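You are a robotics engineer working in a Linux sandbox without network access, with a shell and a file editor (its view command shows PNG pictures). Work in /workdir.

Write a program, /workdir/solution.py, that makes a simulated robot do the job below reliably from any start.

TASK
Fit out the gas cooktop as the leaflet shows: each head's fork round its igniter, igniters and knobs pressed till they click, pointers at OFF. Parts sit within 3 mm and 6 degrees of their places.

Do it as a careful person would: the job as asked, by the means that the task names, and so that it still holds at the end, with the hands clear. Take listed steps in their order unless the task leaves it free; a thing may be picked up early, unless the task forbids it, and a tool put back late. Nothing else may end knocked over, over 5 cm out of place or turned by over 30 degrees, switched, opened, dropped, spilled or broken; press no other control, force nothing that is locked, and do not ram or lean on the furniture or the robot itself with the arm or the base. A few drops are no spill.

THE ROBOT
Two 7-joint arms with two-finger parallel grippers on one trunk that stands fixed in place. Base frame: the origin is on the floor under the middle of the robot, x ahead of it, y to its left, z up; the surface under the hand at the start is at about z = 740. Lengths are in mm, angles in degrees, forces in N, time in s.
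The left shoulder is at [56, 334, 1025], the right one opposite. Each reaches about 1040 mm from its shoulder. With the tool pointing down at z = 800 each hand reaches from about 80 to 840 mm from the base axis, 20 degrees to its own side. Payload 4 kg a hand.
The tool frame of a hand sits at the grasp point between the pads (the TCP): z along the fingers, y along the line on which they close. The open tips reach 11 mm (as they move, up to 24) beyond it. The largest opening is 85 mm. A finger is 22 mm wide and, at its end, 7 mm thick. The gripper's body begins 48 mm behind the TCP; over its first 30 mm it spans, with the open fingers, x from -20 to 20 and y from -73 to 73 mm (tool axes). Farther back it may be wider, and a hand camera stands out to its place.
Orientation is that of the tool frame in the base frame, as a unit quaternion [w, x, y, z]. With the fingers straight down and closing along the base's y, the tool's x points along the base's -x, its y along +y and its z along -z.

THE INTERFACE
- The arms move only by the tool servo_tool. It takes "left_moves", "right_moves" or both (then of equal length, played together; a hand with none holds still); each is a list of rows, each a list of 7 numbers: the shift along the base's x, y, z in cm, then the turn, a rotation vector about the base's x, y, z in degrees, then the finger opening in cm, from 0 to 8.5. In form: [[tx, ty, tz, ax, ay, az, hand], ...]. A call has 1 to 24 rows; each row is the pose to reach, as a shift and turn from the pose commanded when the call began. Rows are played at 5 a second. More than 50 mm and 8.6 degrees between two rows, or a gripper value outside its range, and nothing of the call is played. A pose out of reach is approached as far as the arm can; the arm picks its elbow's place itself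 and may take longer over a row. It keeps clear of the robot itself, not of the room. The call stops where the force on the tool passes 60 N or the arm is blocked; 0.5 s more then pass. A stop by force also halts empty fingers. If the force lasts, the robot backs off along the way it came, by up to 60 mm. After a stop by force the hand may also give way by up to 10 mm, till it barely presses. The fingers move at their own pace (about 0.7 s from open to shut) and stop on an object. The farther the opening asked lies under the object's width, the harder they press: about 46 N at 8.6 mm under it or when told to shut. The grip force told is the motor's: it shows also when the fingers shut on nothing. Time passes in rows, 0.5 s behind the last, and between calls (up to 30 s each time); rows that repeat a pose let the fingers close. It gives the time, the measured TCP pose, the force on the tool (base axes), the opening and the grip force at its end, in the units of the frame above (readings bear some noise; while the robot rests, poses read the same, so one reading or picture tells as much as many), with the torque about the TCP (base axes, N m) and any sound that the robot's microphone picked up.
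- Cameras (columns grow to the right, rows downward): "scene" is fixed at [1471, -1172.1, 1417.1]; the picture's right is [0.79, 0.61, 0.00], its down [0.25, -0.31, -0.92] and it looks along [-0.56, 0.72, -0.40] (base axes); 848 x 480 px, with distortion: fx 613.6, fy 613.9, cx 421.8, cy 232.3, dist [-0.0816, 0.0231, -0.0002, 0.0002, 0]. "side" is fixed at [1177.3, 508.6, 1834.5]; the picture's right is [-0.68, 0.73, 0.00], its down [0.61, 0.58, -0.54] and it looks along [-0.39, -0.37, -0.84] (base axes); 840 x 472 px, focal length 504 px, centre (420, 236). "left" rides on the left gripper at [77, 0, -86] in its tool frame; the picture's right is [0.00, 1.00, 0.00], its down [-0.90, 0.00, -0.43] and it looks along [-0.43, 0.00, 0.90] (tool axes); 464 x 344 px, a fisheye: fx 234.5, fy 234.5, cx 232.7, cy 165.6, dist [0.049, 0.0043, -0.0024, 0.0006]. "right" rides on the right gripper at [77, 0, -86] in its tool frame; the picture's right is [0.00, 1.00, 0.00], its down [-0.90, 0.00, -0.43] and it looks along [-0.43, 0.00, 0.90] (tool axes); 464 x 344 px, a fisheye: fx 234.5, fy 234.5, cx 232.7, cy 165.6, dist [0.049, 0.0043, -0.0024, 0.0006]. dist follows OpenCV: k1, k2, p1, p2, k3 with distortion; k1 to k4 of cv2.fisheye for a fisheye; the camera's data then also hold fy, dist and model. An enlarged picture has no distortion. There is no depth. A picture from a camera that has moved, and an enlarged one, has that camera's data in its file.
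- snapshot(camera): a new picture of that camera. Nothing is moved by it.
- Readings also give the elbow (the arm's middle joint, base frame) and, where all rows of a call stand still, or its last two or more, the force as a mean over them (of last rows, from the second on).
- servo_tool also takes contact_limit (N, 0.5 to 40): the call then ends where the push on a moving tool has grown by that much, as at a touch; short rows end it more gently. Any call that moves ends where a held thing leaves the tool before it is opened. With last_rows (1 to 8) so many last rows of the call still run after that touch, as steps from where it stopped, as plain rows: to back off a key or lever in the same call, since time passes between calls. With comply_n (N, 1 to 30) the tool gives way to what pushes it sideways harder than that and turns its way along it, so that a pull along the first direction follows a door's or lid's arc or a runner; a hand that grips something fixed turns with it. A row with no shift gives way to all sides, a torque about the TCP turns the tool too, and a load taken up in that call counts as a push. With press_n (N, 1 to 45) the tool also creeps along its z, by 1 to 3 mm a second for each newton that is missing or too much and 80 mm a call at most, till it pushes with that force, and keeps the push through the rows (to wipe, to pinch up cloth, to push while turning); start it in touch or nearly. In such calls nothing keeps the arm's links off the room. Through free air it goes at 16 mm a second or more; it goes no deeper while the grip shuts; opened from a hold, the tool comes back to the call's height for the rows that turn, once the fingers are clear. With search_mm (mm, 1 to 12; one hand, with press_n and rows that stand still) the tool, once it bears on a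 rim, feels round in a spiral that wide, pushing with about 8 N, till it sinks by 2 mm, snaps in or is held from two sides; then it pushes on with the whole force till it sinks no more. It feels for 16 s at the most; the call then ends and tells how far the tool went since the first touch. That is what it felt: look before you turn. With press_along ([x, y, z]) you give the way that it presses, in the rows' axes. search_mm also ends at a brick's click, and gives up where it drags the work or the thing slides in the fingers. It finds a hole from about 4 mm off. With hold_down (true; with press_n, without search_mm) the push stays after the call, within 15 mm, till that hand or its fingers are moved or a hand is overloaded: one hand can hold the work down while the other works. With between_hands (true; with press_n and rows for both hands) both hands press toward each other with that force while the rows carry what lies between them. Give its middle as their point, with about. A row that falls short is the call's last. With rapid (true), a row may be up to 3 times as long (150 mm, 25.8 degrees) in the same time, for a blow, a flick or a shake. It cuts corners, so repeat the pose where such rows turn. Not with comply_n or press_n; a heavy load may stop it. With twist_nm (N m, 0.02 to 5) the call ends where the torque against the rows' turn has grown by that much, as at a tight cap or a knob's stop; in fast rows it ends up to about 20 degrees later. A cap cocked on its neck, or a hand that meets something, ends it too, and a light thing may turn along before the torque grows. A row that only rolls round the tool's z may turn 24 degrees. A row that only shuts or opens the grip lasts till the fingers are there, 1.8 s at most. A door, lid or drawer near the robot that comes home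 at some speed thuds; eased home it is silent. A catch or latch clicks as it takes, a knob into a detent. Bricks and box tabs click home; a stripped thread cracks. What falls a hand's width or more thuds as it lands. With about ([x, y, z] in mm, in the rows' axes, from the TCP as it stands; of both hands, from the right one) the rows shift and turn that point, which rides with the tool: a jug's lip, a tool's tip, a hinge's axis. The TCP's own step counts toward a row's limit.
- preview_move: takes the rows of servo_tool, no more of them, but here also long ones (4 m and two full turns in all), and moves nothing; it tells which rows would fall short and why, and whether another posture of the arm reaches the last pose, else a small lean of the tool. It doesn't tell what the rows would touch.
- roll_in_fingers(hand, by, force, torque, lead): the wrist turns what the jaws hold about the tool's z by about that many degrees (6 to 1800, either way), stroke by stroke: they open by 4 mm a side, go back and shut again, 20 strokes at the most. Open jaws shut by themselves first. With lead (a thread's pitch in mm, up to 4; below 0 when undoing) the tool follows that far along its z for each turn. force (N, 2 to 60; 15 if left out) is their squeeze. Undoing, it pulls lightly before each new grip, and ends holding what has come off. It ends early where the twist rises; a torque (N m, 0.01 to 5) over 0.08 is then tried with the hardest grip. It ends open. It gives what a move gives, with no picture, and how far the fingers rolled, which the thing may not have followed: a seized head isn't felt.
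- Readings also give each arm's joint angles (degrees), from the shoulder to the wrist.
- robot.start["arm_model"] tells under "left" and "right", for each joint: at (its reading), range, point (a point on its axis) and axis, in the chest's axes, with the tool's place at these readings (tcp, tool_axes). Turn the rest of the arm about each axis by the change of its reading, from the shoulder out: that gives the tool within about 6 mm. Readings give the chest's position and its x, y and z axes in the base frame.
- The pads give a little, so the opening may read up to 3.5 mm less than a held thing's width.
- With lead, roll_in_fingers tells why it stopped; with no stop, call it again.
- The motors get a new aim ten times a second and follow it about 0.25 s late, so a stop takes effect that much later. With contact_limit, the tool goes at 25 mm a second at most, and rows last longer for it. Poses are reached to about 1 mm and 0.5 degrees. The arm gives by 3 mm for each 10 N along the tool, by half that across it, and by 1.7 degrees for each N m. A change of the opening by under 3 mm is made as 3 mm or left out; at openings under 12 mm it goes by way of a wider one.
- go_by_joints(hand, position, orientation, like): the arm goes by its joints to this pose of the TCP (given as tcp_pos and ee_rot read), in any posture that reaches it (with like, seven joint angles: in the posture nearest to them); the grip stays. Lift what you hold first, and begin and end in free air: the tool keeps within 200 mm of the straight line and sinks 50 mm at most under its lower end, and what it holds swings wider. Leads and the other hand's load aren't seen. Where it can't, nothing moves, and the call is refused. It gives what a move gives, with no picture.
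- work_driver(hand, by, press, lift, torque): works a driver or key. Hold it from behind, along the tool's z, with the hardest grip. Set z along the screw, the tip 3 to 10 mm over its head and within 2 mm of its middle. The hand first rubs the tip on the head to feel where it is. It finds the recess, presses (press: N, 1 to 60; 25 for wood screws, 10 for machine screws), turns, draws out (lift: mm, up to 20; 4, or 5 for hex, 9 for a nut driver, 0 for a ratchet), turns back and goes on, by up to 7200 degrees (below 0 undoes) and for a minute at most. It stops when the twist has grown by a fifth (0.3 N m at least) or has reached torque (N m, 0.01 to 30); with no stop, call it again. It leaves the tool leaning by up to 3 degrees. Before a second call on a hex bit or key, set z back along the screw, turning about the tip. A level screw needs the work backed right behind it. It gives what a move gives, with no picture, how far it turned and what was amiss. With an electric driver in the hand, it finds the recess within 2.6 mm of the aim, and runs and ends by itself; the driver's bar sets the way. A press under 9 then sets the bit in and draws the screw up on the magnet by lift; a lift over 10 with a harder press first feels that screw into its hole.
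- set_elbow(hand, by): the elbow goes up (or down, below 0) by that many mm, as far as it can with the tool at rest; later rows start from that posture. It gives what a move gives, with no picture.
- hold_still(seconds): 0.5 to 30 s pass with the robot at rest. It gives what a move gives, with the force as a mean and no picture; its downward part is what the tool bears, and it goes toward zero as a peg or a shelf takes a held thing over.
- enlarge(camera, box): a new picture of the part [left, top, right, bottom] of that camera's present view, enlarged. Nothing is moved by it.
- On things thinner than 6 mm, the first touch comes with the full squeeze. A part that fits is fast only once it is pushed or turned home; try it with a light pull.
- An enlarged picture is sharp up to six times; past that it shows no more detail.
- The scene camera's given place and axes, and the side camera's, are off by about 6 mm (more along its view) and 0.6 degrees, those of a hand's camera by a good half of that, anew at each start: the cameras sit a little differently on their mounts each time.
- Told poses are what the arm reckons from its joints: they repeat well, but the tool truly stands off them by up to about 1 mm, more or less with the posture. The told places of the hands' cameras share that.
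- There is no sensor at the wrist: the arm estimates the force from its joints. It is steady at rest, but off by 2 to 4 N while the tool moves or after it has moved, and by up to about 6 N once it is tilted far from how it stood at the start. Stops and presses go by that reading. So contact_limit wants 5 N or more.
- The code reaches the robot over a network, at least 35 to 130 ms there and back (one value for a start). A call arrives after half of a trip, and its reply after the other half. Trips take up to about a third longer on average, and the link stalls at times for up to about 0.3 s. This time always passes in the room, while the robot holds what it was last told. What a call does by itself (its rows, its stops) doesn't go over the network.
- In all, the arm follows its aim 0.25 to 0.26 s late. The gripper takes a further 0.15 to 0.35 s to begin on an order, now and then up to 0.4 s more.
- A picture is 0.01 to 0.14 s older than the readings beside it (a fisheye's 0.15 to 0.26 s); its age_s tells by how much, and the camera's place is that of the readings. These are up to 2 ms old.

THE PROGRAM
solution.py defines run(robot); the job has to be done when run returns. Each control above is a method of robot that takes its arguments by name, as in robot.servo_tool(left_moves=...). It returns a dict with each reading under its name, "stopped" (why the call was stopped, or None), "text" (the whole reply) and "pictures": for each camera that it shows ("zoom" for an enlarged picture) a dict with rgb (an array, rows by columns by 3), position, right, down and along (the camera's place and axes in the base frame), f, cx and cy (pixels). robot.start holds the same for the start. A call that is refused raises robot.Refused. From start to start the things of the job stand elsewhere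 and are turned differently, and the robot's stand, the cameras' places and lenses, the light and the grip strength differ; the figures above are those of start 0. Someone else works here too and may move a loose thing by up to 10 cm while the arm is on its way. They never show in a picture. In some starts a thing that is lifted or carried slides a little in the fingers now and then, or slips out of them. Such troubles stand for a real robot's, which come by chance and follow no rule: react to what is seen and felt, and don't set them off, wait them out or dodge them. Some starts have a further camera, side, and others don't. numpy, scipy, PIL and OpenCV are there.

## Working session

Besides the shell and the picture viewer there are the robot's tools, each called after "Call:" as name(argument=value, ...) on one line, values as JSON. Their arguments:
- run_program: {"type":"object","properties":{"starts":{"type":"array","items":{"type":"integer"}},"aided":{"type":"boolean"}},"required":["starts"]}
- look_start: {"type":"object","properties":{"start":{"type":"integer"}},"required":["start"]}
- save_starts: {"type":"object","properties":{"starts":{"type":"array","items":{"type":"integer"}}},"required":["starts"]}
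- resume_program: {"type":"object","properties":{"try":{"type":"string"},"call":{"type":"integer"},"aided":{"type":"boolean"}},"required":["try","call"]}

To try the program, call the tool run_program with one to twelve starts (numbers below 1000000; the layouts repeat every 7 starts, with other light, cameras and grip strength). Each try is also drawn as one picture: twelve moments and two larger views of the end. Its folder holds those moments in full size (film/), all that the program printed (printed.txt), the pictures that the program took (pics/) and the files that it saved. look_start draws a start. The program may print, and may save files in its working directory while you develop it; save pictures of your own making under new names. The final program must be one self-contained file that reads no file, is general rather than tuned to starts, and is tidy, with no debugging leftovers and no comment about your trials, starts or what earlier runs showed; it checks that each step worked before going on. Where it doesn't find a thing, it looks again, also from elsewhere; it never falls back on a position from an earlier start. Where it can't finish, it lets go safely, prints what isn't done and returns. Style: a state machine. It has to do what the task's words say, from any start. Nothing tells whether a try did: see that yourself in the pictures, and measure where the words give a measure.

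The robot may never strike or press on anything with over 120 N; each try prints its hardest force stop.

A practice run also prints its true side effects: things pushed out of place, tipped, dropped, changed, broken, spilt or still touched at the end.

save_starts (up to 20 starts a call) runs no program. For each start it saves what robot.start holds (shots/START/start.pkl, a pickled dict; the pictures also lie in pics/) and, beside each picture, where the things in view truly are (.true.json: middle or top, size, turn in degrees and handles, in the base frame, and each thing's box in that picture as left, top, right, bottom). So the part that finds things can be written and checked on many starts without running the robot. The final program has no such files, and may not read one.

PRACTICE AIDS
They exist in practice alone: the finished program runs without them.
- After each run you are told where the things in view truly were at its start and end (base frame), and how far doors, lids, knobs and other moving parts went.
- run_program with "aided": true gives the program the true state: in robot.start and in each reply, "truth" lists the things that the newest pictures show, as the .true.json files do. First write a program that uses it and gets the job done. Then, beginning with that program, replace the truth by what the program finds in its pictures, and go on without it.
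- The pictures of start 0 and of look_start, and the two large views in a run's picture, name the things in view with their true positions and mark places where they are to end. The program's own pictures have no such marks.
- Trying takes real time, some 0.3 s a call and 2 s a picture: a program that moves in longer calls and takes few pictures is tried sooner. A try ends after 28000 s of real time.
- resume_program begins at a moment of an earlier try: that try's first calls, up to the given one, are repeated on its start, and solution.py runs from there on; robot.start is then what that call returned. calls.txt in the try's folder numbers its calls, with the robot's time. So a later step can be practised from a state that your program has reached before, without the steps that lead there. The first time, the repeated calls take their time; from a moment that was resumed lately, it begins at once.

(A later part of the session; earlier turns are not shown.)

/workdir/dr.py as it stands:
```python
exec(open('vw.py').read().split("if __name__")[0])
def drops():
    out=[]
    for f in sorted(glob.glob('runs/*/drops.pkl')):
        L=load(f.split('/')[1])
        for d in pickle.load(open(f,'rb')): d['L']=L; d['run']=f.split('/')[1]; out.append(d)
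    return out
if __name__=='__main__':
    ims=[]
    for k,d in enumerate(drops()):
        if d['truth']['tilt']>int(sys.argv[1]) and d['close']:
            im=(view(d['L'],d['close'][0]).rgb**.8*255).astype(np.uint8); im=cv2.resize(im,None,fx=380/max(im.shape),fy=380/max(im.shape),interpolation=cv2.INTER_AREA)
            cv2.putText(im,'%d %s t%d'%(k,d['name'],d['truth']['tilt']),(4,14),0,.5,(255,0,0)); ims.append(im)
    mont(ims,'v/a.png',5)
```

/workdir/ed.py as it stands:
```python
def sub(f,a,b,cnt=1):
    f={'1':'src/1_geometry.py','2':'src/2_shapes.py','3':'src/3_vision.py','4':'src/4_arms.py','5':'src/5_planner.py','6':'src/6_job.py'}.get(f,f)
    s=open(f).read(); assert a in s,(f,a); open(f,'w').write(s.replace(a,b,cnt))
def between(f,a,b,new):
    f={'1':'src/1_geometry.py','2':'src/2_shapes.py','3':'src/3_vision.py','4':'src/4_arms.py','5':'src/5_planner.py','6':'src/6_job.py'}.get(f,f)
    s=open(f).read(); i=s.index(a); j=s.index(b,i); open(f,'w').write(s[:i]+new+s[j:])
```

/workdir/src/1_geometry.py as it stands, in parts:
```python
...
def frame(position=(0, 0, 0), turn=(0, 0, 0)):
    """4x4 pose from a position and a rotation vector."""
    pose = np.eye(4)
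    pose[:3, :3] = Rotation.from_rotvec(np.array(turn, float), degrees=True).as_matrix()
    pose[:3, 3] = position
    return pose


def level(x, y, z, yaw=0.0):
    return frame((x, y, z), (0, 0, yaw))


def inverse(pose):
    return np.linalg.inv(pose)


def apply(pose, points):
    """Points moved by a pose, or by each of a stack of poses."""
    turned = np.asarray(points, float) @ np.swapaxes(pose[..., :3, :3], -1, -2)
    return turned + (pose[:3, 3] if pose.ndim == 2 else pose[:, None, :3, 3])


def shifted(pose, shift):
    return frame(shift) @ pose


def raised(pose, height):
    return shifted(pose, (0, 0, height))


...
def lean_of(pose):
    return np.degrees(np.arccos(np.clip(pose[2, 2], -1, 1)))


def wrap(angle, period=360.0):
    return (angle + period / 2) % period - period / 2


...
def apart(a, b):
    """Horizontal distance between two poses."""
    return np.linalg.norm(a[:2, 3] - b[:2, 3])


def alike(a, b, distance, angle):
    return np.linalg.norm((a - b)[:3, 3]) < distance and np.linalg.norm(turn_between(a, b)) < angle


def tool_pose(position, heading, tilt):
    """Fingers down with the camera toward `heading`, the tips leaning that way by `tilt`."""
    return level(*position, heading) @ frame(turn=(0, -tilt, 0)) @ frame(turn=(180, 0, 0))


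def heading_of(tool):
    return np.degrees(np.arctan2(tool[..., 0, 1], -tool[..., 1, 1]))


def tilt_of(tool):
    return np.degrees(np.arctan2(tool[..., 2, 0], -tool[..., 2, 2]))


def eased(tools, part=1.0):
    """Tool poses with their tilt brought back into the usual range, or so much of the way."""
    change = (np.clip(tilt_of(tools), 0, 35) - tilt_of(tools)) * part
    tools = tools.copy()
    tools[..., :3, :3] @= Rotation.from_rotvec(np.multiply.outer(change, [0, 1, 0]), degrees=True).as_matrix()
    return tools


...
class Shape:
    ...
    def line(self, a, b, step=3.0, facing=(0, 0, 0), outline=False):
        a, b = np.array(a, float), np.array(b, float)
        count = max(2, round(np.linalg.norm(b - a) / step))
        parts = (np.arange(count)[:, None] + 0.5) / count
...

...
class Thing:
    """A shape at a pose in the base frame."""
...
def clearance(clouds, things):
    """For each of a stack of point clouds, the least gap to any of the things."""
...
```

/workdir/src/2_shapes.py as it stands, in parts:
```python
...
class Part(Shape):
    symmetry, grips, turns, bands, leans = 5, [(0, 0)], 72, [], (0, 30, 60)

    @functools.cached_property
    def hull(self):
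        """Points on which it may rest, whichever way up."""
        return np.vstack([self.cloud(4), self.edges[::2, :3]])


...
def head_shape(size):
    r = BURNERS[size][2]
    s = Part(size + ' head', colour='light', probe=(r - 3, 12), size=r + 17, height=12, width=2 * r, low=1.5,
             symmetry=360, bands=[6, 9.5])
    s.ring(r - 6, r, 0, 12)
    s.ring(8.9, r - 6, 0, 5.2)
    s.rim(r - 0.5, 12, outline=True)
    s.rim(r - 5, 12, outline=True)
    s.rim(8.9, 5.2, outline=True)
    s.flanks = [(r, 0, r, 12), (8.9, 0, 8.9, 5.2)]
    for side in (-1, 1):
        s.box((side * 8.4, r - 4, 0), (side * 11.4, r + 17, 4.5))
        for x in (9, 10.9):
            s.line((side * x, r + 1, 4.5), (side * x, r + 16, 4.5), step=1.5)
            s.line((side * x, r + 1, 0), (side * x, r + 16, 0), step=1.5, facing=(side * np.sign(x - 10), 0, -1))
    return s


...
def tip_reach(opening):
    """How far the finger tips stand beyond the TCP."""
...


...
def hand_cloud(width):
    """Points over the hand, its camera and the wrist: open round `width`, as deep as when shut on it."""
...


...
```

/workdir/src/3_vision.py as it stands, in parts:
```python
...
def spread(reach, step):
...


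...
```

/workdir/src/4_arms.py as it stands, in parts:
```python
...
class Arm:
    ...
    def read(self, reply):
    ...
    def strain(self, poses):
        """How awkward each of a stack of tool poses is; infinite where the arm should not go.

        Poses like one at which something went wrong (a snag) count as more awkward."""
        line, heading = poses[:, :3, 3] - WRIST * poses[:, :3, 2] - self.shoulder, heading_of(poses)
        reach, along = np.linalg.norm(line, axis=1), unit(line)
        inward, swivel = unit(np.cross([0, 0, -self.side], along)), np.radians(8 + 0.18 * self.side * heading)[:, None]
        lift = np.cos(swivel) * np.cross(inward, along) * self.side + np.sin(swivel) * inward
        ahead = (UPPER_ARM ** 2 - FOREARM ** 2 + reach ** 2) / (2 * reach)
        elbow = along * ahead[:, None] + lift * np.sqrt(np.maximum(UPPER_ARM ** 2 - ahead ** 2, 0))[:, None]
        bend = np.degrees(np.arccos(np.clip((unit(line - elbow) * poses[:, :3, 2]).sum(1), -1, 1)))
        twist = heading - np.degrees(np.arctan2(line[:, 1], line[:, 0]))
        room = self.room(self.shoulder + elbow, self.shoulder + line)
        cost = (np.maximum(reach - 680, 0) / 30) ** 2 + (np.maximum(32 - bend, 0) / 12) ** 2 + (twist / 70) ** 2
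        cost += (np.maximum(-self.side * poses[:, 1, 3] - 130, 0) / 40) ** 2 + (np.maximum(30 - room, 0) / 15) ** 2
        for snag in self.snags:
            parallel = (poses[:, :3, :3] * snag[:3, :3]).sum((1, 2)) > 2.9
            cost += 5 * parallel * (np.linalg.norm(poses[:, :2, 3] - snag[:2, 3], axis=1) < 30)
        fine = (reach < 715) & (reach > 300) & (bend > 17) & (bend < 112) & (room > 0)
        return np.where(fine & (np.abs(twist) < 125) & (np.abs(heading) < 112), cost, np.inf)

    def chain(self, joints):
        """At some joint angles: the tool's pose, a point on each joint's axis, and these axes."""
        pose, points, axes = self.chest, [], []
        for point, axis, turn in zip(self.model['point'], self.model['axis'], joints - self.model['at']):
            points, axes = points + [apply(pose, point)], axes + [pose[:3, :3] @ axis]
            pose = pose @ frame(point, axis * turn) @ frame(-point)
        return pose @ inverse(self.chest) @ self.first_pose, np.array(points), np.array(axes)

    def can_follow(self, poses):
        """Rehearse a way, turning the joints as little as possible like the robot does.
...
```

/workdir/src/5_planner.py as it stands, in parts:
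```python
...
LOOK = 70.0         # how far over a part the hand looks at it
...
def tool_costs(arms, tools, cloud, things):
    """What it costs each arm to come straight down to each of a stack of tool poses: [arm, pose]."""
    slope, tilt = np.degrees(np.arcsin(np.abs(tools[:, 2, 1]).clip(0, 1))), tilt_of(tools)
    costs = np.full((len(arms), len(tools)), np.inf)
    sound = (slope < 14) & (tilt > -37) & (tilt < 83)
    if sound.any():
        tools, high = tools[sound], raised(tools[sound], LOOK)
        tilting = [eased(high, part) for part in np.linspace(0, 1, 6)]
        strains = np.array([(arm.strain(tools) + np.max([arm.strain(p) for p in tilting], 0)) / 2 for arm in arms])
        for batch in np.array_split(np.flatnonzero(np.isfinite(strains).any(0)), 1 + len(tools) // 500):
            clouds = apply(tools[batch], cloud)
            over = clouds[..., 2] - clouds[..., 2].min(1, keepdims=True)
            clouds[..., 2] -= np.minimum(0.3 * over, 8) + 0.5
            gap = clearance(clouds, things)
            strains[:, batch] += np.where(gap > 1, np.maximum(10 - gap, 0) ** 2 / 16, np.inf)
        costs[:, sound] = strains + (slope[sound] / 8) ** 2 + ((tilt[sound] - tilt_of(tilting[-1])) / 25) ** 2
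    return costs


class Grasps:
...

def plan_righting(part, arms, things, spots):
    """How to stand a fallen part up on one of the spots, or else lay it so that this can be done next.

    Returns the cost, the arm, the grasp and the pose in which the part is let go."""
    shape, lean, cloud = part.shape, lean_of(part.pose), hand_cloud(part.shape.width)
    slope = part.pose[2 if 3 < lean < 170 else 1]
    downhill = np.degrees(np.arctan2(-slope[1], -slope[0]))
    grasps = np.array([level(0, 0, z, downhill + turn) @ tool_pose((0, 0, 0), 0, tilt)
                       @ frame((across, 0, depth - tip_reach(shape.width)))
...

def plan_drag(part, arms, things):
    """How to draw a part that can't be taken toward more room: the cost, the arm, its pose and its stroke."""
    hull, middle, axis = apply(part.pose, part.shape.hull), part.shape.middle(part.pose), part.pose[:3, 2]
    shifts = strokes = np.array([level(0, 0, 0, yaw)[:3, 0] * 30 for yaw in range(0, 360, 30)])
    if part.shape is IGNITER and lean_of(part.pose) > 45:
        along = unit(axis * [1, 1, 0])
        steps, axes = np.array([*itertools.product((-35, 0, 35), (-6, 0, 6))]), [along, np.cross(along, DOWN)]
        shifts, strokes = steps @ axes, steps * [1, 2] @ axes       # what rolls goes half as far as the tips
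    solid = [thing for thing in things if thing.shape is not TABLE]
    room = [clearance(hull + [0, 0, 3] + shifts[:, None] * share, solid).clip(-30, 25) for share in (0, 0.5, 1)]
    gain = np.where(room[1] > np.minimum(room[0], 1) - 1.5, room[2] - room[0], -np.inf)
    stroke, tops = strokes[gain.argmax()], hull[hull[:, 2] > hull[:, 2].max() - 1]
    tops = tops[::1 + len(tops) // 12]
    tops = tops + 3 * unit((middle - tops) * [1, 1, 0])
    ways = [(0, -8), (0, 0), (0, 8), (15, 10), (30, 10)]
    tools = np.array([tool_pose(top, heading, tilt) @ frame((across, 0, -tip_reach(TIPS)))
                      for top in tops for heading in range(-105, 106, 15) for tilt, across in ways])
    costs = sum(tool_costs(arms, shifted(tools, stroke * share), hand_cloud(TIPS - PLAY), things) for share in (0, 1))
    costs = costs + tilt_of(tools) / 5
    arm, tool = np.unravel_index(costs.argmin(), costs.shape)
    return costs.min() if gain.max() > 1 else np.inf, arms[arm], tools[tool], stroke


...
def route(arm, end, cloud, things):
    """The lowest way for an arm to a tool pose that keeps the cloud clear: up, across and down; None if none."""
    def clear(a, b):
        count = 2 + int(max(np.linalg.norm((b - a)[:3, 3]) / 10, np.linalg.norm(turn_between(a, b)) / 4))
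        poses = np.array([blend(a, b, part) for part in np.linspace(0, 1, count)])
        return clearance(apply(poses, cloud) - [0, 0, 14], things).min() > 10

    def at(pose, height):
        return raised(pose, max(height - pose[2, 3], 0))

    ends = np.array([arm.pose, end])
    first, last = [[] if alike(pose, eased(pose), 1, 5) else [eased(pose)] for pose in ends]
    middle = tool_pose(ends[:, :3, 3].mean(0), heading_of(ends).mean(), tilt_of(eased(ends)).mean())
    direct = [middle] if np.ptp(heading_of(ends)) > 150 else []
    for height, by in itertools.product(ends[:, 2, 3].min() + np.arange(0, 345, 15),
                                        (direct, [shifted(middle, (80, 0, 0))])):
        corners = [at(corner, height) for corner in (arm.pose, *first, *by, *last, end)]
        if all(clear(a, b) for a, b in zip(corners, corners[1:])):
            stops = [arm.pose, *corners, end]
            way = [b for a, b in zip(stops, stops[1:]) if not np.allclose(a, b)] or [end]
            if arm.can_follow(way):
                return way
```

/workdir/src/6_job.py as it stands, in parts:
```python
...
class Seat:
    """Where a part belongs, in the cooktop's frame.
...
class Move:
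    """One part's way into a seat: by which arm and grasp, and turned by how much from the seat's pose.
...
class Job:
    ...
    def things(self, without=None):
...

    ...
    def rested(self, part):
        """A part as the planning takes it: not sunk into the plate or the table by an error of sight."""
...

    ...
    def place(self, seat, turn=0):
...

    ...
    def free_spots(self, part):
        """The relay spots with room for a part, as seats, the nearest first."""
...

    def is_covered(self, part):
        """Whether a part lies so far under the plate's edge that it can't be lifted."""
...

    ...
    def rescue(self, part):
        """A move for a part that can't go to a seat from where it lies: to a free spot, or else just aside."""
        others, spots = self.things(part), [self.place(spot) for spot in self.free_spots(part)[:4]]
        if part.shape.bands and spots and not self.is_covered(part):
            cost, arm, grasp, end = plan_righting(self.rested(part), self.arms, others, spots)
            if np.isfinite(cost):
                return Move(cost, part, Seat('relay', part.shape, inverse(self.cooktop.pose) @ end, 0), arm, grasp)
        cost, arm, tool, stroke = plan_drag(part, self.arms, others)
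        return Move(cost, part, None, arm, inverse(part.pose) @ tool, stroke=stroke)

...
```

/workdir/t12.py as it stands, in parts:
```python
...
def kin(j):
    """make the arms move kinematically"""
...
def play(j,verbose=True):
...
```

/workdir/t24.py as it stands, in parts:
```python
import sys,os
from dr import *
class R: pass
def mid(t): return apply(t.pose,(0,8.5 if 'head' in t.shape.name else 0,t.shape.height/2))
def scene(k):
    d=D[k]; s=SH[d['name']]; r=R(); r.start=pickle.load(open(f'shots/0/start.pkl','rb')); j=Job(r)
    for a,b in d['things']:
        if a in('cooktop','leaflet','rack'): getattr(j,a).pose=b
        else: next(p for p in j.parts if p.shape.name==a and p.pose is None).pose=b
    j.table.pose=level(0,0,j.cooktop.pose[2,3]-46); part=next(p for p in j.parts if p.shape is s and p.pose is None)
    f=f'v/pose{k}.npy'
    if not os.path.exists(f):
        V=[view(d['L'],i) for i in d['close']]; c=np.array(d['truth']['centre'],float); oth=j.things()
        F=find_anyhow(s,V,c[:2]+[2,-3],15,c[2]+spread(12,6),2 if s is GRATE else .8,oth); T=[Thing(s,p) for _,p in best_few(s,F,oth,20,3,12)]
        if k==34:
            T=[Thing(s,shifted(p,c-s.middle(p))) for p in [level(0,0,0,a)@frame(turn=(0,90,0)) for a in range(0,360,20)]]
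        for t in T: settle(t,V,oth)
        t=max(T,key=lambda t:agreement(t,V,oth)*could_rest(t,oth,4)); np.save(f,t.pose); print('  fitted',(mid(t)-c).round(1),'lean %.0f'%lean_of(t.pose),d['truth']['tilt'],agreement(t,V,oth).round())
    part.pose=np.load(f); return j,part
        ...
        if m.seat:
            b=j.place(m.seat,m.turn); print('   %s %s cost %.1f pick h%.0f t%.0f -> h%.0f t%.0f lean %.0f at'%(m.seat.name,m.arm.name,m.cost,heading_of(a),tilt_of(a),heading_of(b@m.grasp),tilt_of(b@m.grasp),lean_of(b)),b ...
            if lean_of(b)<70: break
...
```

```bash
cd /workdir && python3 - <<'E'
from ed import *
sub('2',"symmetry=360, bands=[6, 9.5])","symmetry=360, bands=[6, 10.5])")
sub('2',"5, [(0, 0)], 72, [], (0, 30, 60)","5, [(0, 0)], 72, [], (0, 30, 55, 72)")
sub('4',"        twist = heading - np.degrees(np.arctan2(line[:, 1], line[:, 0]))\n","        twist = np.abs(wrap(heading - np.degrees(np.arctan2(line[:, 1], line[:, 0]))))\n")
between('4',"        cost = (np.maximum(reach - 680","        for snag in self.snags:","""        excess = [(reach - 680) / 30, (reach - 710) / 5, (32 - bend) / 12, (17 - bend) / 6, twist / 70,
                  (twist - 110) / 15, (30 - room) / 15, (-self.side * poses[:, 1, 3] - 130) / 40]
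        cost = (np.maximum(excess, 0) ** 2).sum(0)
""")
between('4',"        fine = (reach < 715)","    def chain(","""        return np.where((reach < 725) & (reach > 300) & (bend < 112) & (twist < 158) & (room > 0), cost, np.inf)

""")
sub('4',"np.radians(8 + 0.18 * self.side * heading)[:, None]","np.radians(8 + 0.18 * self.side * heading)[:, None]")
sub('5',"(slope < 14)","(slope < 26)")
between('5',"def plan_righting(","def plan_drag(",'''def turning(arm, start, end):
    """Two ways for the hand from one pose to another, tilted as usual on the way and never turning round the back:
    the direct one, and one that keeps farther from the robot."""
    ends = np.array([start, end])
    first, last = [[] if alike(pose, eased(pose), 1, 5) else [eased(pose)] for pose in ends]
    bearings = np.degrees(np.arctan2(*(ends[:, :3, 3] - arm.shoulder).T[1::-1]))
    headings = bearings + wrap(heading_of(ends) - bearings)
    middle = tool_pose(ends[:, :3, 3].mean(0), headings.mean(), tilt_of(eased(ends)).mean())
    direct = [middle] if np.ptp(headings) > 150 else []
    return [[start, *first, *by, *last, end] for by in (direct, [shifted(middle, (80, 0, 0))])]


def can_visit(arm, *tools):
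    """Whether an arm can come down to these tool poses, one after another."""
    way = [arm.pose]
    for tool in tools:
        way += [*turning(arm, way[-1], raised(tool, LOOK))[0], tool, raised(tool, LOOK)]
    return arm.can_follow(way)


def plan_righting(part, arms, things, spots):
    """How to stand a fallen part up on one of the spots, or else lay it so that this can be done next.

    Returns the cost, the arm, the grasp and the pose in which the part is let go; None if there is no way."""
    shape, lean, cloud = part.shape, lean_of(part.pose), hand_cloud(part.shape.width)
    slope = part.pose[2 if 3 < lean < 170 else 1]
    downhill = np.degrees(np.arctan2(-slope[1], -slope[0]))
    grasps = np.array([level(0, 0, z, downhill + turn) @ tool_pose((0, 0, 0), 0, tilt)
                       @ frame((across, 0, depth - tip_reach(shape.width)))
                       for turn in (0, 180) for z in shape.bands for tilt in range(-180, 180, 10)
                       for across, depth in ((0, 8), (0, 4), (-7, 3.5), (7, 3.5))])
    spins = [level(0, 0, 0, spin) for spin in (spread(24, 8) if 25 < lean < 155 else range(0, 360, 20))]

    def costs(poses, wanted, spin=np.eye(4)):
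        """[pose, arm, grasp] for poses that differ only in their place and their turn about the vertical."""
        tools = poses[0] @ spin @ grasps
        wanted = wanted & (np.abs(tilt_of(tools) - 23) < 60)
        wanted[wanted] = clearance(apply(tools[wanted], cloud), [Thing(shape, poses[0])]) > 1.2
        result = np.full((len(poses), len(arms), len(grasps)), np.inf)
        for row, pose in zip(result, poses):
            row[:, wanted] = tool_costs(arms, pose @ spin @ grasps[wanted], cloud, things)
        return result

    def set_down(end_lean):
        attitude = frame(turn=(0, end_lean, 0)) @ level(0, 0, 0, -downhill)
        attitude = shifted(attitude, -np.r_[shape.middle(attitude)[:2], apply(attitude, shape.hull)[:, 2].min()])
        return [spot @ level(0, 0, 0, yaw) @ attitude for spot in spots for yaw in range(0, 360, 30)]

    def standing(wanted):
        return np.vstack([costs(set_down(end_lean), wanted) + end_lean / 12 for end_lean in leans])

    def first_possible(total, ends):
        """The cheapest choice that stands a rehearsal."""
        while np.isfinite(total.min()):
            end, arm, grasp = np.unravel_index(total.argmin(), total.shape)
            spin = spins[picks[:, arm, grasp].argmin()]
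            tools = part.pose @ spin @ grasps[grasp], ends[end] @ grasps[grasp]
            if can_visit(arms[arm], *tools):
                return total.min(), arms[arm], spin @ grasps[grasp], ends[end] @ inverse(spin)
            parallel = (grasps[:, :3, :3] * grasps[grasp, :3, :3]).sum((1, 2)) > 2.99
            total[end if can_visit(arms[arm], tools[0]) else slice(None), arm, parallel] = np.inf

    leans, every = shape.leans if lean > 25 else [0], np.ones(len(grasps), bool)
    picks = np.vstack([costs([part.pose], every, spin) for spin in spins])
    pick = picks.min(0)
    plan = first_possible(pick + standing(np.isfinite(pick).any(0)),
                          [pose for end_lean in leans for pose in set_down(end_lean)])
    if plan or lean < 25 or not np.isfinite(pick.min()):
        return plan
    ends = set_down(90)
    lying = costs(ends, every)
    onward = (lying + standing(np.isfinite(lying).any((0, 1))).min(0)).min((1, 2))
    onward[[apart(end, part.pose) < 30 and end[:3, 2] @ part.pose[:3, 2] > 0.9 for end in ends]] = np.inf
    return first_possible(pick + lying + onward[:, None, None], ends)


''')
between('5',"    ends = np.array([arm.pose, end])","        if all(clear(","""    lowest = min(arm.pose[2, 3], end[2, 3])
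    for height, turns in itertools.product(lowest + np.arange(0, 345, 15), turning(arm, arm.pose, end)):
        corners = [at(corner, height) for corner in turns]
""")
between('6',"        others, spots = self.things(part), [self.place","        cost, arm, tool, stroke = plan_drag","""        others, spots = self.things(part), [self.place(spot) for spot in self.free_spots(part)[:7]]
        if part.shape.bands and spots and not self.is_covered(part):
            plan = plan_righting(self.rested(part), self.arms, others, spots)
            if plan:
                cost, arm, grasp, end = plan
                return Move(cost, part, Seat('relay', part.shape, inverse(self.cooktop.pose) @ end, 0), arm, grasp)
""")
s=open('t24.py').read()
s=s.replace("from dr import *\nclass R: pass","from t32 import *\nfrom dr import drops,view")
s=s.replace("j.table.pose=level(0,0,j.cooktop.pose[2,3]-46);","j.table.pose=level(0,0,j.cooktop.pose[2,3]-46); kin(j);")
s=s.replace("flush=True); part.pose=b","flush=True); play(j,False); m.seat.part=None")
open('t24.py','w').write(s)
E
python3 t32.py; python3 t24.py 0 3 4 8 22 24 35 34 27
```

```text
[array([734., 315., 739.]), array([813., 314., 739.]), array([735., 425., 739.]), array([815., 424., 739.]), array([635., 427., 739.]), array([681., 136., 786.]), array([819.,   4., 786.]), array([750., -70., 786.]), array([ 757., -135.,  786.]), array([ 757., -195.,  786.]), array([ 725., -344.,  740.]), array([ 805., -346.,  740.]), array([ 625., -343.,  740.]), array([ 623., -453.,  740.])]
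5.688371851200671 0.04742693861210701 1.1s
  relay          igniter    left  cost 5.7 tilt -8 80 head  -92  -61 [740. 303. 766.] J3 -73 J6 70 19 room 46 
0 igniter [549. -21. 792.] axis [-0.95 -0.32  0.01]
   relay left cost 6.0 pick h-161 t-29 -> h-62 t60 lean 0 at [ 722. -138.  786.] 2s
3 igniter [492. 125. 796.] axis [ 0.8  -0.39  0.45]
   relay left cost 1.1 pick h-26 t-13 -> h-60 t50 lean 0 at [717. -42. 786.] 3s
4 igniter [643. 311. 745.] axis [-0.11  0.99 -0.  ]
   drag left cost 0.1 h-15 t-0 [  4. -35.   0.] 2s
   relay left cost 11.0 pick h-84 t40 -> h-60 t40 lean 90 at [ 734. -122.  791.] 9s
   relay left cost 3.7 pick h-60 t60 -> h-90 t-30 lean 0 at [646. 163. 785.] 2s
8 igniter [696.  92. 792.] axis [-0.51 -0.86 -0.02]
   relay right cost 5.7 pick h59 t61 -> h-90 t-30 lean 0 at [ 736. -189.  785.] 2s
22 medium head [ 675. -238.  767.] axis [ 0.1  -0.95  0.29]
   relay right cost 4.2 pick h96 t63 -> h4 t-10 lean 0 at [ 652. -338.  739.] 3s
24 knob [798. 243. 756.] axis [-0.06  1.   -0.  ]
   relay left cost 7.6 pick h93 t-30 -> h-56 t60 lean 0 at [754. -54. 784.] 3s
35 large head [ 756. -248.  771.] axis [-0.01 -0.94  0.35]
   relay right cost 4.0 pick h-88 t-19 -> h59 t50 lean 0 at [751. -69. 785.] 2s
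34 igniter [741. 207. 747.] axis [-0.89 -0.45  0.  ]
   STUCK
27 grate [ 771. -287.  790.] axis [ 0.   -0.27  0.96]
   large grate right cost 4.0 pick h-1 t10 -> h4 t10 lean 0 at [ 621. -113.  786.] 0s
```

```bash
cd /workdir && ls && wc -l src/* && cat build.sh && cat ed.py
```

```text
__pycache__
build.sh
dev.py
dr.py
ed.py
ex.sh
exp
geo.py
hook.py
lib0.py
mont.py
mv.sh
odd.sh
old
pics
runs
shots
sm.sh
solution.py
src
st1.py
start0
t.py
t1.py
t10.py
t11.py
t12.py
t2.py
t20.py
t21.py
t22.py
t23.py
t24.py
t25.py
t3.py
t30.py
t31.py
t32.py
t4.py
t5.py
t6.py
t7.py
t8.py
t9.py
truth.py
v
vw.py
  252 src/1_geometry.py
  238 src/2_shapes.py
  307 src/3_vision.py
  196 src/4_arms.py
  193 src/5_planner.py
  555 src/6_job.py
 1741 total
#!/bin/bash
cd /workdir; cat src/[1-9]*.py > solution.py; if [ "$1" != final ]; then cat hook.py >> solution.py; fi; python3 -m py_compile solution.py && wc -l solution.py
def sub(f,a,b,cnt=1):
    f={'1':'src/1_geometry.py','2':'src/2_shapes.py','3':'src/3_vision.py','4':'src/4_arms.py','5':'src/5_planner.py','6':'src/6_job.py'}.get(f,f)
    s=open(f).read(); assert a in s,(f,a); open(f,'w').write(s.replace(a,b,cnt))
def between(f,a,b,new):
    f={'1':'src/1_geometry.py','2':'src/2_shapes.py','3':'src/3_vision.py','4':'src/4_arms.py','5':'src/5_planner.py','6':'src/6_job.py'}.get(f,f)
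    s=open(f).read(); i=s.index(a); j=s.index(b,i); open(f,'w').write(s[:i]+new+s[j:])
```

```bash
cd /workdir && cat src/1*
```

```text
import functools
import itertools

import cv2
import numpy as np
from scipy import fft
from scipy.optimize import linear_sum_assignment
from scipy.spatial.transform import Rotation


# ---------------------------------------------------------------- frames (mm, degrees)

def frame(position=(0, 0, 0), turn=(0, 0, 0)):
    """4x4 pose from a position and a rotation vector."""
    pose = np.eye(4)
    pose[:3, :3] = Rotation.from_rotvec(np.array(turn, float), degrees=True).as_matrix()
    pose[:3, 3] = position
    return pose


def level(x, y, z, yaw=0.0):
    return frame((x, y, z), (0, 0, yaw))


def inverse(pose):
    return np.linalg.inv(pose)


def apply(pose, points):
    """Points moved by a pose, or by each of a stack of poses."""
    turned = np.asarray(points, float) @ np.swapaxes(pose[..., :3, :3], -1, -2)
    return turned + (pose[:3, 3] if pose.ndim == 2 else pose[:, None, :3, 3])


def shifted(pose, shift):
    return frame(shift) @ pose


def raised(pose, height):
    return shifted(pose, (0, 0, height))


def turn_between(start, end):
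    return Rotation.from_matrix(end[:3, :3] @ start[:3, :3].T).as_rotvec(degrees=True)


def blend(start, end, part):
    pose = frame(turn=turn_between(start, end) * part) @ start
    pose[:3, 3] = start[:3, 3] + (end[:3, 3] - start[:3, 3]) * part
    return pose


def yaw_of(pose):
    return np.degrees(np.arctan2(pose[1, 0] - pose[0, 1], pose[0, 0] + pose[1, 1]))


def lean_of(pose):
    return np.degrees(np.arccos(np.clip(pose[2, 2], -1, 1)))


def wrap(angle, period=360.0):
    return (angle + period / 2) % period - period / 2


def upright(pose):
    return level(*pose[:3, 3], yaw_of(pose))


def apart(a, b):
    """Horizontal distance between two poses."""
    return np.linalg.norm(a[:2, 3] - b[:2, 3])


def alike(a, b, distance, angle):
    return np.linalg.norm((a - b)[:3, 3]) < distance and np.linalg.norm(turn_between(a, b)) < angle


def tool_pose(position, heading, tilt):
    """Fingers down with the camera toward `heading`, the tips leaning that way by `tilt`."""
    return level(*position, heading) @ frame(turn=(0, -tilt, 0)) @ frame(turn=(180, 0, 0))


def heading_of(tool):
    return np.degrees(np.arctan2(tool[..., 0, 1], -tool[..., 1, 1]))


def tilt_of(tool):
    return np.degrees(np.arctan2(tool[..., 2, 0], -tool[..., 2, 2]))


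def eased(tools, part=1.0):
    """Tool poses with their tilt brought back into the usual range, or so much of the way."""
    change = (np.clip(tilt_of(tools), 0, 35) - tilt_of(tools)) * part
    tools = tools.copy()
    tools[..., :3, :3] @= Rotation.from_rotvec(np.multiply.outer(change, [0, 1, 0]), degrees=True).as_matrix()
    return tools


def unit(v):
    return v / np.maximum(np.linalg.norm(v, axis=-1, keepdims=True), 1e-9)


# ---------------------------------------------------------------- shapes

class Shape:
    """A body in its own frame: solids that block the view and the hand, and the edges that show."""

    def __init__(self, name, **facts):
        self.name = name
        self.rings = np.zeros((0, 6))      # x, y, inner radius, outer radius, bottom, top
        self.boxes = np.zeros((0, 6))      # low corner, high corner
        self.edges = np.zeros((0, 10))     # point, direction, side it shows from, seen from all round
        self.flanks = []                   # round walls: radius and height at the lower and the upper end
        self.__dict__.update(facts)

    def ring(self, inner, outer, bottom, top, at=(0, 0)):
        self.rings = np.vstack([self.rings, [*at, inner, outer, bottom, top]])

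    def box(self, a, b):
        self.boxes = np.vstack([self.boxes, [*np.minimum(a, b), *np.maximum(a, b)]])

    def add_edges(self, points, directions, facing, outline):
        columns = [np.broadcast_to(c, (len(points), 3)) for c in (points, directions, facing)]
        self.edges = np.vstack([self.edges, np.hstack(columns + [np.full((len(points), 1), outline)])])

    def rim(self, radius, z, at=(0, 0), side=0, outline=False):
        """A level circle; side +1 or -1 if it shows only from outside or only from inside."""
        angles = np.linspace(0, 2 * np.pi, int(np.clip(radius * 2.5, 20, 72)), endpoint=False) + 0.07
        out = np.c_[np.cos(angles), np.sin(angles), 0 * angles]
        self.add_edges(out * radius + [*at, z], np.cross([0, 0, 1], out), out * side, outline)

    def line(self, a, b, step=3.0, facing=(0, 0, 0), outline=False):
        a, b = np.array(a, float), np.array(b, float)
        count = max(2, round(np.linalg.norm(b - a) / step))
        parts = (np.arange(count)[:, None] + 0.5) / count
        self.add_edges(a + (b - a) * parts, unit(b - a), np.array(facing, float), outline)

    def fourfold(self):
        """Repeat the boxes and edges in all four quarters."""
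        boxes, edges = self.boxes, self.edges
        for yaw in (90, 180, 270):
            quarter = level(0, 0, 0, yaw)
            for box in boxes:
                self.box(*apply(quarter, box.reshape(2, 3)))
            turned = apply(quarter, edges[:, :9].reshape(-1, 3)).reshape(-1, 9)
            self.edges = np.vstack([self.edges, np.c_[turned, edges[:, 9]]])

    def seen_from(self, eye):
        """The edges that show from a point; from the side or from below, also those of the flanks."""
        shown, distance = Shape(self.name, edges=self.edges), np.hypot(*eye[:2])
        for r0, z0, r1, z1 in self.flanks if eye[2] < distance else []:
            shown.rim(r0, z0)
            for side in (-1, 1) if distance > r0 else ():
                angle = np.arctan2(eye[1], eye[0]) + side * np.arccos(r0 / distance)
                out = np.array([np.cos(angle), np.sin(angle)])
                shown.line([*out * r0, z0 + 0.5], [*out * r1, z1 - 0.5], step=1)
        edges = shown.edges[((eye - shown.edges[:, :3]) * shown.edges[:, 6:9]).sum(1) >= 0]
        return edges[~self.hides(edges[:, :3], eye, -0.6)]

    def hides(self, points, eye, grow):
        """Which points lie behind the solids (grown by `grow`), as seen from `eye`."""
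        rays = eye - points
        rays[np.abs(rays) < 1e-6] = 1e-6
        hidden = np.zeros(len(points), bool)
        if len(self.boxes):
            a = (self.boxes[:, None, :3] - grow - points) / rays
            b = (self.boxes[:, None, 3:] + grow - points) / rays
            enter, leave = np.minimum(a, b).max(2), np.maximum(a, b).min(2)
            hidden |= (np.maximum(enter, 0) < np.minimum(leave, 1)).any(0)
        if len(self.rings):
            x, y, inner, outer, bottom, top = self.rings.T[:, :, None]
            a, b = (bottom - grow - points[:, 2]) / rays[:, 2], (top + grow - points[:, 2]) / rays[:, 2]
            enter, leave = np.maximum(np.minimum(a, b), 0), np.minimum(np.maximum(a, b), 1)
            x, y = points[:, 0] - x, points[:, 1] - y
            nearest = np.clip(-(x * rays[:, 0] + y * rays[:, 1]) / (rays[:, :2] ** 2).sum(1), enter, leave)
            radii = [np.hypot(x + t * rays[:, 0], y + t * rays[:, 1]) for t in (nearest, enter, leave)]
            solid = (radii[0] < outer + grow) & ((inner == 0) | (np.maximum(*radii[1:]) > inner - grow))
            hidden |= ((enter < leave) & solid).any(0)
        return hidden

    def gap(self, points):
        """How far points are beside the solids that reach up to them; negative inside or under one."""
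        gap = np.full(len(points), np.inf)
        for box in self.boxes:
            beside = np.maximum(box[:2] - points[:, :2], points[:, :2] - box[3:5]).max(1)
            gap = np.minimum(gap, np.where(points[:, 2] < box[5], beside, np.inf))
        for x, y, inner, outer, _, top in self.rings:
            radius = np.hypot(points[:, 0] - x, points[:, 1] - y)
            beside = np.maximum(radius - outer, inner - radius) if inner else radius - outer
            gap = np.minimum(gap, np.where(points[:, 2] < top, beside, np.inf))
        return gap

    def cloud(self, step):
        """Points over the solids; boxes larger than a finger's pad get them more thinly."""
        points = []
        for box in self.boxes:
            size = box[3:] - box[:3]
            counts = np.ceil(size / max(step, np.sort(size)[1] / 4)).astype(int)
            cells = np.array(list(np.ndindex(*counts + 1)))
            points.append(box[:3] + cells[((cells == 0) | (cells == counts)).any(1)] / counts * size)
        for x, y, _, radius, bottom, _ in self.rings:
            angles = np.arange(0, 2 * np.pi, step / max(radius, step))
            points.append(np.c_[x + radius * np.cos(angles), y + radius * np.sin(angles), bottom + 0 * angles])
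        return np.vstack(points)

    def middle(self, pose):
        return apply(pose, (0, 0, self.height / 2))

    def bounds(self):
        reach = self.rings[:, 3:4]
        low = np.vstack([self.boxes[:, :3], np.c_[self.rings[:, :2] - reach, self.rings[:, 4]]])
        high = np.vstack([self.boxes[:, 3:], np.c_[self.rings[:, :2] + reach, self.rings[:, 5]]])
        return low.min(0), high.max(0)


class Thing:
    """A shape at a pose in the base frame."""

    def __init__(self, shape, pose):
        self.shape, self.pose = shape, pose

    def hides(self, points, eye, grow):
        back = inverse(self.pose)
        return self.shape.hides(apply(back, points), apply(back, eye), grow)

    def gap(self, points):
        """Like Shape.gap, for points that are near; only in rough steps if the thing is tipped over."""
        gap = np.full(len(points), np.inf)
        low, high = self.shape.bounds
        corners = apply(self.pose, list(itertools.product(*zip(low, high))))
        (x0, y0, _), (x1, y1, top) = corners.min(0) - 20, corners.max(0) + [20, 20, 2]
        x, y, z = points.T
        near = (z < top) & (x > x0) & (x < x1) & (y > y0) & (y < y1)
        if lean_of(self.pose) < 20:
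            gap[near] = self.shape.gap(apply(inverse(self.pose), points[near]))
            return gap
        for grow, value in ((9, 7), (5, 3), (1.3, 0)):
            near[near] = self.hides(points[near], points[near] + [0, 0, 500], grow)
            gap[near] = value
        return gap


def clearance(clouds, things):
    """For each of a stack of point clouds, the least gap to any of the things."""
    points = clouds.reshape(-1, 3)
    gap = np.full(len(points), np.inf)
    for thing in things:
        np.minimum(gap, thing.gap(points), out=gap)
    return gap.reshape(clouds.shape[:2]).min(1)
```

```bash
cd /workdir && cat src/2*
```

```text
# Parts have their origin in the middle of their underside; +y is the fork's or the pointer's side.
# symmetry: the turn after which a part is the same again (5 for round ones); size: its radius;
# probe: radius and height of a spot that has its colour; width: what the jaws close on;
# low: how near to its underside the finger tips go; grips: (x, heading) of the places to take it by;
# turns: in how many steps round its axis these repeat; bands: heights at which to take it when it has fallen;
# leans: how it may lean when it is let go, and still come to stand.

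PLATE = 46.0
BURNERS = {'large': (-105, 75, 31), 'medium': (105, 110, 26), 'small': (105, -90, 21)}   # x, y, radius
PLAY = 9.0          # how much wider than a part the jaws open
SPINDLES = [(-171, -160), (-109, -160), (-47, -160)]


class Part(Shape):
    symmetry, grips, turns, bands, leans = 5, [(0, 0)], 72, [], (0, 30, 55, 72)

    def hull(self):
        """Points on which it may rest, whichever way up."""
        return np.vstack([self.cloud(4), self.edges[::2, :3]])


def cooktop_shape():
    """Origin in the middle of the plate's top; +y is its back, where the OFF marks lie."""
    s = Shape('cooktop')
    s.box((-220, -220, -4), (220, 220, 0))
    s.box((-200, -200, -PLATE), (200, 200, 0))
    for x, y, r in BURNERS.values():
        s.ring(0, r + 3, 0, 8, (x, y))
        s.ring(0, 8, 8, 13.7, (x, y))
        s.rim(r + 29.9, 0, (x, y), outline=True)
        s.rim(r + 2, 8, (x, y))
        s.rim(6.5, 13.7, (x, y))
        s.rim(3.2, 13.7, (x, y))
        socket = (x, y + r + 12)
        s.ring(4.5, 7.5, 0, 8.5, socket)
        for radius, z in ((4.3, 8.2), (5.6, 9.5), (7.5, 8.7)):
            s.rim(radius, z, socket)
        for dx, dy in itertools.product((-85.5, 85.5), repeat=2):
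            cup = (x + dx, y + dy)
            s.ring(8, 10.5, 0, 4, cup)
            for radius, z, side in ((10.3, 0, 1), (10.4, 3.3, -1), (6.1, 0, -1), (6.2, 1.9, 1)):
                s.rim(radius, z, cup, side)
    for spindle in SPINDLES:
        s.ring(0, 3, 0, 17.5, spindle)
        s.rim(2, 18, spindle)
        s.rim(3, 17, spindle)
        s.rim(3, 0, spindle, side=1)
    return s


def igniter_shape():
    s = Part('igniter', colour='light', probe=(3, 28), size=6.1, height=33, width=12.4, low=10,
             bands=[12, 19, 23], leans=[0])
    s.ring(0, 4, 0, 7)
    s.ring(0, 6.1, 7, 27)
    s.ring(0, 1.3, 27, 32.3)
    s.rim(4.7, 28.2)
    s.rim(6.2, 26.7, outline=True)
    s.rim(6.2, 7.3, side=1)
    s.rim(1.2, 32.3)
    s.flanks = [(3.9, 0.3, 4, 7), (6.1, 7.3, 6.1, 26.7), (1.2, 28.2, 1.2, 32.3)]
    return s


def head_shape(size):
    r = BURNERS[size][2]
    s = Part(size + ' head', colour='light', probe=(r - 3, 12), size=r + 17, height=12, width=2 * r, low=1.5,
             symmetry=360, bands=[6, 10.5])
    s.ring(r - 6, r, 0, 12)
    s.ring(8.9, r - 6, 0, 5.2)
    s.rim(r - 0.5, 12, outline=True)
    s.rim(r - 5, 12, outline=True)
    s.rim(8.9, 5.2, outline=True)
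    s.flanks = [(r, 0, r, 12), (8.9, 0, 8.9, 5.2)]
    for side in (-1, 1):
        s.box((side * 8.4, r - 4, 0), (side * 11.4, r + 17, 4.5))
        for x in (9, 10.9):
            s.line((side * x, r + 1, 4.5), (side * x, r + 16, 4.5), step=1.5)
            s.line((side * x, r + 1, 0), (side * x, r + 16, 0), step=1.5, facing=(side * np.sign(x - 10), 0, -1))
    return s


def flame_ring_shape():
    s = Part('flame ring', colour='light', probe=(28, 14), size=31, height=14, width=62, low=5.5, bands=[10])
    s.ring(25, 31, 5, 14)
    s.ring(20, 23.5, 0, 7.5)
    s.rim(30.4, 14, outline=True)
    s.rim(26, 14, outline=True)
    s.rim(19.9, 7.5, outline=True)
    s.rim(23.4, 7.7)
    s.flanks = [(31, 5, 31, 14), (23.5, 0, 23.5, 5)]
    return s


def cap_shape(size):
    r = BURNERS[size][2] + 2
    s = Part(size + ' cap', colour='dark', probe=(r / 2, 13), size=r, height=13, width=2 * r, low=3, bands=[8])
    s.ring(0, r - 9, 0, 5)
    s.ring(0, r - 0.1, 5, 11.5)
    s.ring(0, r - 1.5, 11.5, 13)
    s.rim(r - 1.5, 13)
    s.rim(r - 0.1, 11.4, outline=True)
    s.rim(r - 0.1, 6.6, side=1)
    s.flanks = [(r - 0.1, 6.6, r - 0.1, 11.4), (r - 9, 0, r - 9, 5)]
    return s


def knob_shape():
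    s = Part('knob', colour='light', probe=(10, 25), size=19, height=25, width=35.5, low=2.5, symmetry=360,
             grips=[(0, 22.5)], turns=8, bands=[9, 18], leans=(0, 25))
    s.ring(0, 19, 0, 13.5)
    s.ring(0, 17.5, 13.5, 23.3)
    s.ring(0, 16, 23.3, 25)
    s.rim(16, 25, outline=True)
    for radius, z in ((17.5, 23.4), (17.5, 14), (19, 0)):
        s.rim(radius, z, side=1)
    for x in (-1.4, 1.4):
        s.line((x, 3.5, 25), (x, 15, 25), step=1)
    s.flanks = [(19, 0, 17.5, 14), (17.5, 14, 17.5, 23.4)]
    return s


def grate_shape():
    s = Part('grate', colour='dark', probe=(55, 52), size=128, height=52, width=8, low=39, symmetry=90,
             grips=[(37, 0), (37, 180)], turns=4)
    s.box((26, -4, 41.5), (84, 4, 52))
    s.box((77, -4, 28), (90, 4, 45))
    s.box((81, -90, 22.5), (90, 90, 28.5))
    s.box((81.5, 81.5, 0), (89.5, 89.5, 23))
    for side in (-1, 1):
        s.line((27, side * 4, 52), (81, side * 4, 52), step=4, outline=True)
        s.line((35, side * 4, 41.5), (72, side * 4, 41.5), step=4, facing=(0, side, 0))
        for sign in (-1, 1):
            x = 85.5 + sign * 4.6
            s.line((x, side * 8, 28.5), (x, side * 78, 28.5), step=6, facing=(-sign, 0, 0), outline=True)
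            s.line((x, side * 8, 22.7), (x, side * 78, 22.7), step=6, facing=(sign, 0, 0))
    s.line((26, -3, 52), (26, 3, 52), step=2)
    s.fourfold()
    return s


def wok_ring_shape():
    s = Part('wok ring', colour='dark', probe=(56, 24), size=58, height=24, width=8, low=8.5, symmetry=90,
             grips=[(54, 90), (54, -90)])
    inner = [(51.5, 6), (44, 27.5), (27.5, 44), (6, 51.5)]
    outer = [(57.7, 6.5), (49.3, 30.7), (30.7, 49.3), (6.5, 57.7)]
    for side, corners in ((-1, inner), (1, outer)):
        for a, b in zip(corners, corners[1:]):
            s.line((*a, 0), (*b, 0), facing=(side * (b[1] - a[1]), side * (a[0] - b[0]), 0))
        radius = corners[0][0] + side * 0.5
        s.line((radius, -4.5, 6.3), (radius, 4.5, 6.3), step=1.5, facing=(side, 0, 0))
    s.fourfold()
    s.ring(51, 58, 6.3, 21.3)
    s.ring(54, 58, 21.3, 24)
    s.rim(58, 24, outline=True)
    s.rim(51, 21.3, outline=True)
    s.flanks = [(58, 6.3, 58, 24)]
    return s


def rack_shape():
    s = Shape('rack', colour='light', probe=(9, 12), size=71, height=12, symmetry=180)
    for side in (-1, 1):
        s.box((-69, side * 4.5, 0), (69, side * 17, 12))
        for near, far in ((4.5, 40.5), (49.5, 69)):
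            s.box((side * near, -17, 0), (side * far, 17, 12))
        s.line((-68, side * 17, 12), (68, side * 17, 12), step=6, outline=True)
        s.line((side * 69, -16, 12), (side * 69, 16, 12), step=2, outline=True)
    return s


def leaflet_shape():
    """The sheet on its stand; origin in the middle of its lower edge, from which it leans toward +y."""
    s = Shape('leaflet')
    for z in range(0, 260, 26):
        s.box((-216, z * 0.577 - 8, z), (216, 200, z + 26))
    s.line((-210, -5, 0), (210, -5, 0), step=12, facing=(0, -0.5, -0.87))
    for side in (-1, 1):
        s.line((side * 210, -5, 0), (side * 210, 143.5, 257), step=6, facing=(side, 0, 0))
    return s


def posts_shape():
    """Room beside the shoulders, in the base frame, that the elbows keep out of: the bench has a post there."""
    s = Shape('posts')
    for side in (-1, 1):
        s.ring(0, 85, 0, 2000, (65, side * 545))
    return s


def tip_reach(opening):
    """How far the finger tips stand beyond the TCP."""
    return np.sqrt(57.5 ** 2 - (opening / 2 - 5.7) ** 2) - 33


def hand_shape(opening):
    """The gripper in its tool frame; its edges are those of the pads' sides that face the camera."""
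    s = Shape('hand')
    half, tip = opening / 2, tip_reach(opening)
    for side in (-1, 1):
        s.box((-11, side * half, tip - 37.5), (11, side * (half + 7), tip))
        s.box((-8, side * (half + 7), tip - 45), (8, side * (half + 13), tip - 9))
        s.box((-14, side * (half + 3), tip - 55), (14, side * (half + 26), tip - 43))
        s.box((-20, side * min(half, half / 2 + 6), -80), (20, side * (half + 32), tip - 48))
        for y in (1.46, 6.54):
            s.line((11, side * (half + y), tip - 33), (11, side * (half + y), tip - 5), step=2)
        for x, z in ((9.54, tip - 1.46), (11, tip - 37.5)):
            s.line((x, side * (half + 2), z), (x, side * (half + 5.5), z), step=0.7)
        s.line((-5, side * half, tip), (5, side * half, tip), step=1.5)
        s.line((-11, side * half, tip - 25), (-11, side * half, tip - 6), step=2)
    s.box((-30, -42, -150), (30, 42, -70))
    return s


def hand_cloud(width):
    """Points over the hand, its camera and the wrist: open round `width`, as deep as when shut on it."""
    s = hand_shape(width + PLAY)
    s.box((30, -35, -135), (102, 35, -72))
    s.box((-48, -48, -350), (48, 48, -150))
    return s.cloud(4.0) + [0, 0, tip_reach(width) - tip_reach(width + PLAY)]


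TABLE = Shape('table', boxes=np.array([[-2000.0, -2000, -100, 2000, 2000, 0]]))
COOKTOP, RACK, LEAFLET, POSTS = cooktop_shape(), rack_shape(), leaflet_shape(), posts_shape()
IGNITER, FLAME_RING, KNOB = igniter_shape(), flame_ring_shape(), knob_shape()
GRATE, WOK_RING = grate_shape(), wok_ring_shape()
HEADS = {size: head_shape(size) for size in BURNERS}
CAPS = {size: cap_shape(size) for size in BURNERS}


def rivals(shape):
    """The parts that could be mistaken for this one."""
    kinds = [*HEADS.values(), FLAME_RING], CAPS.values()
    return [rival for kind in kinds if shape in kind for rival in kind if rival is not shape]
```

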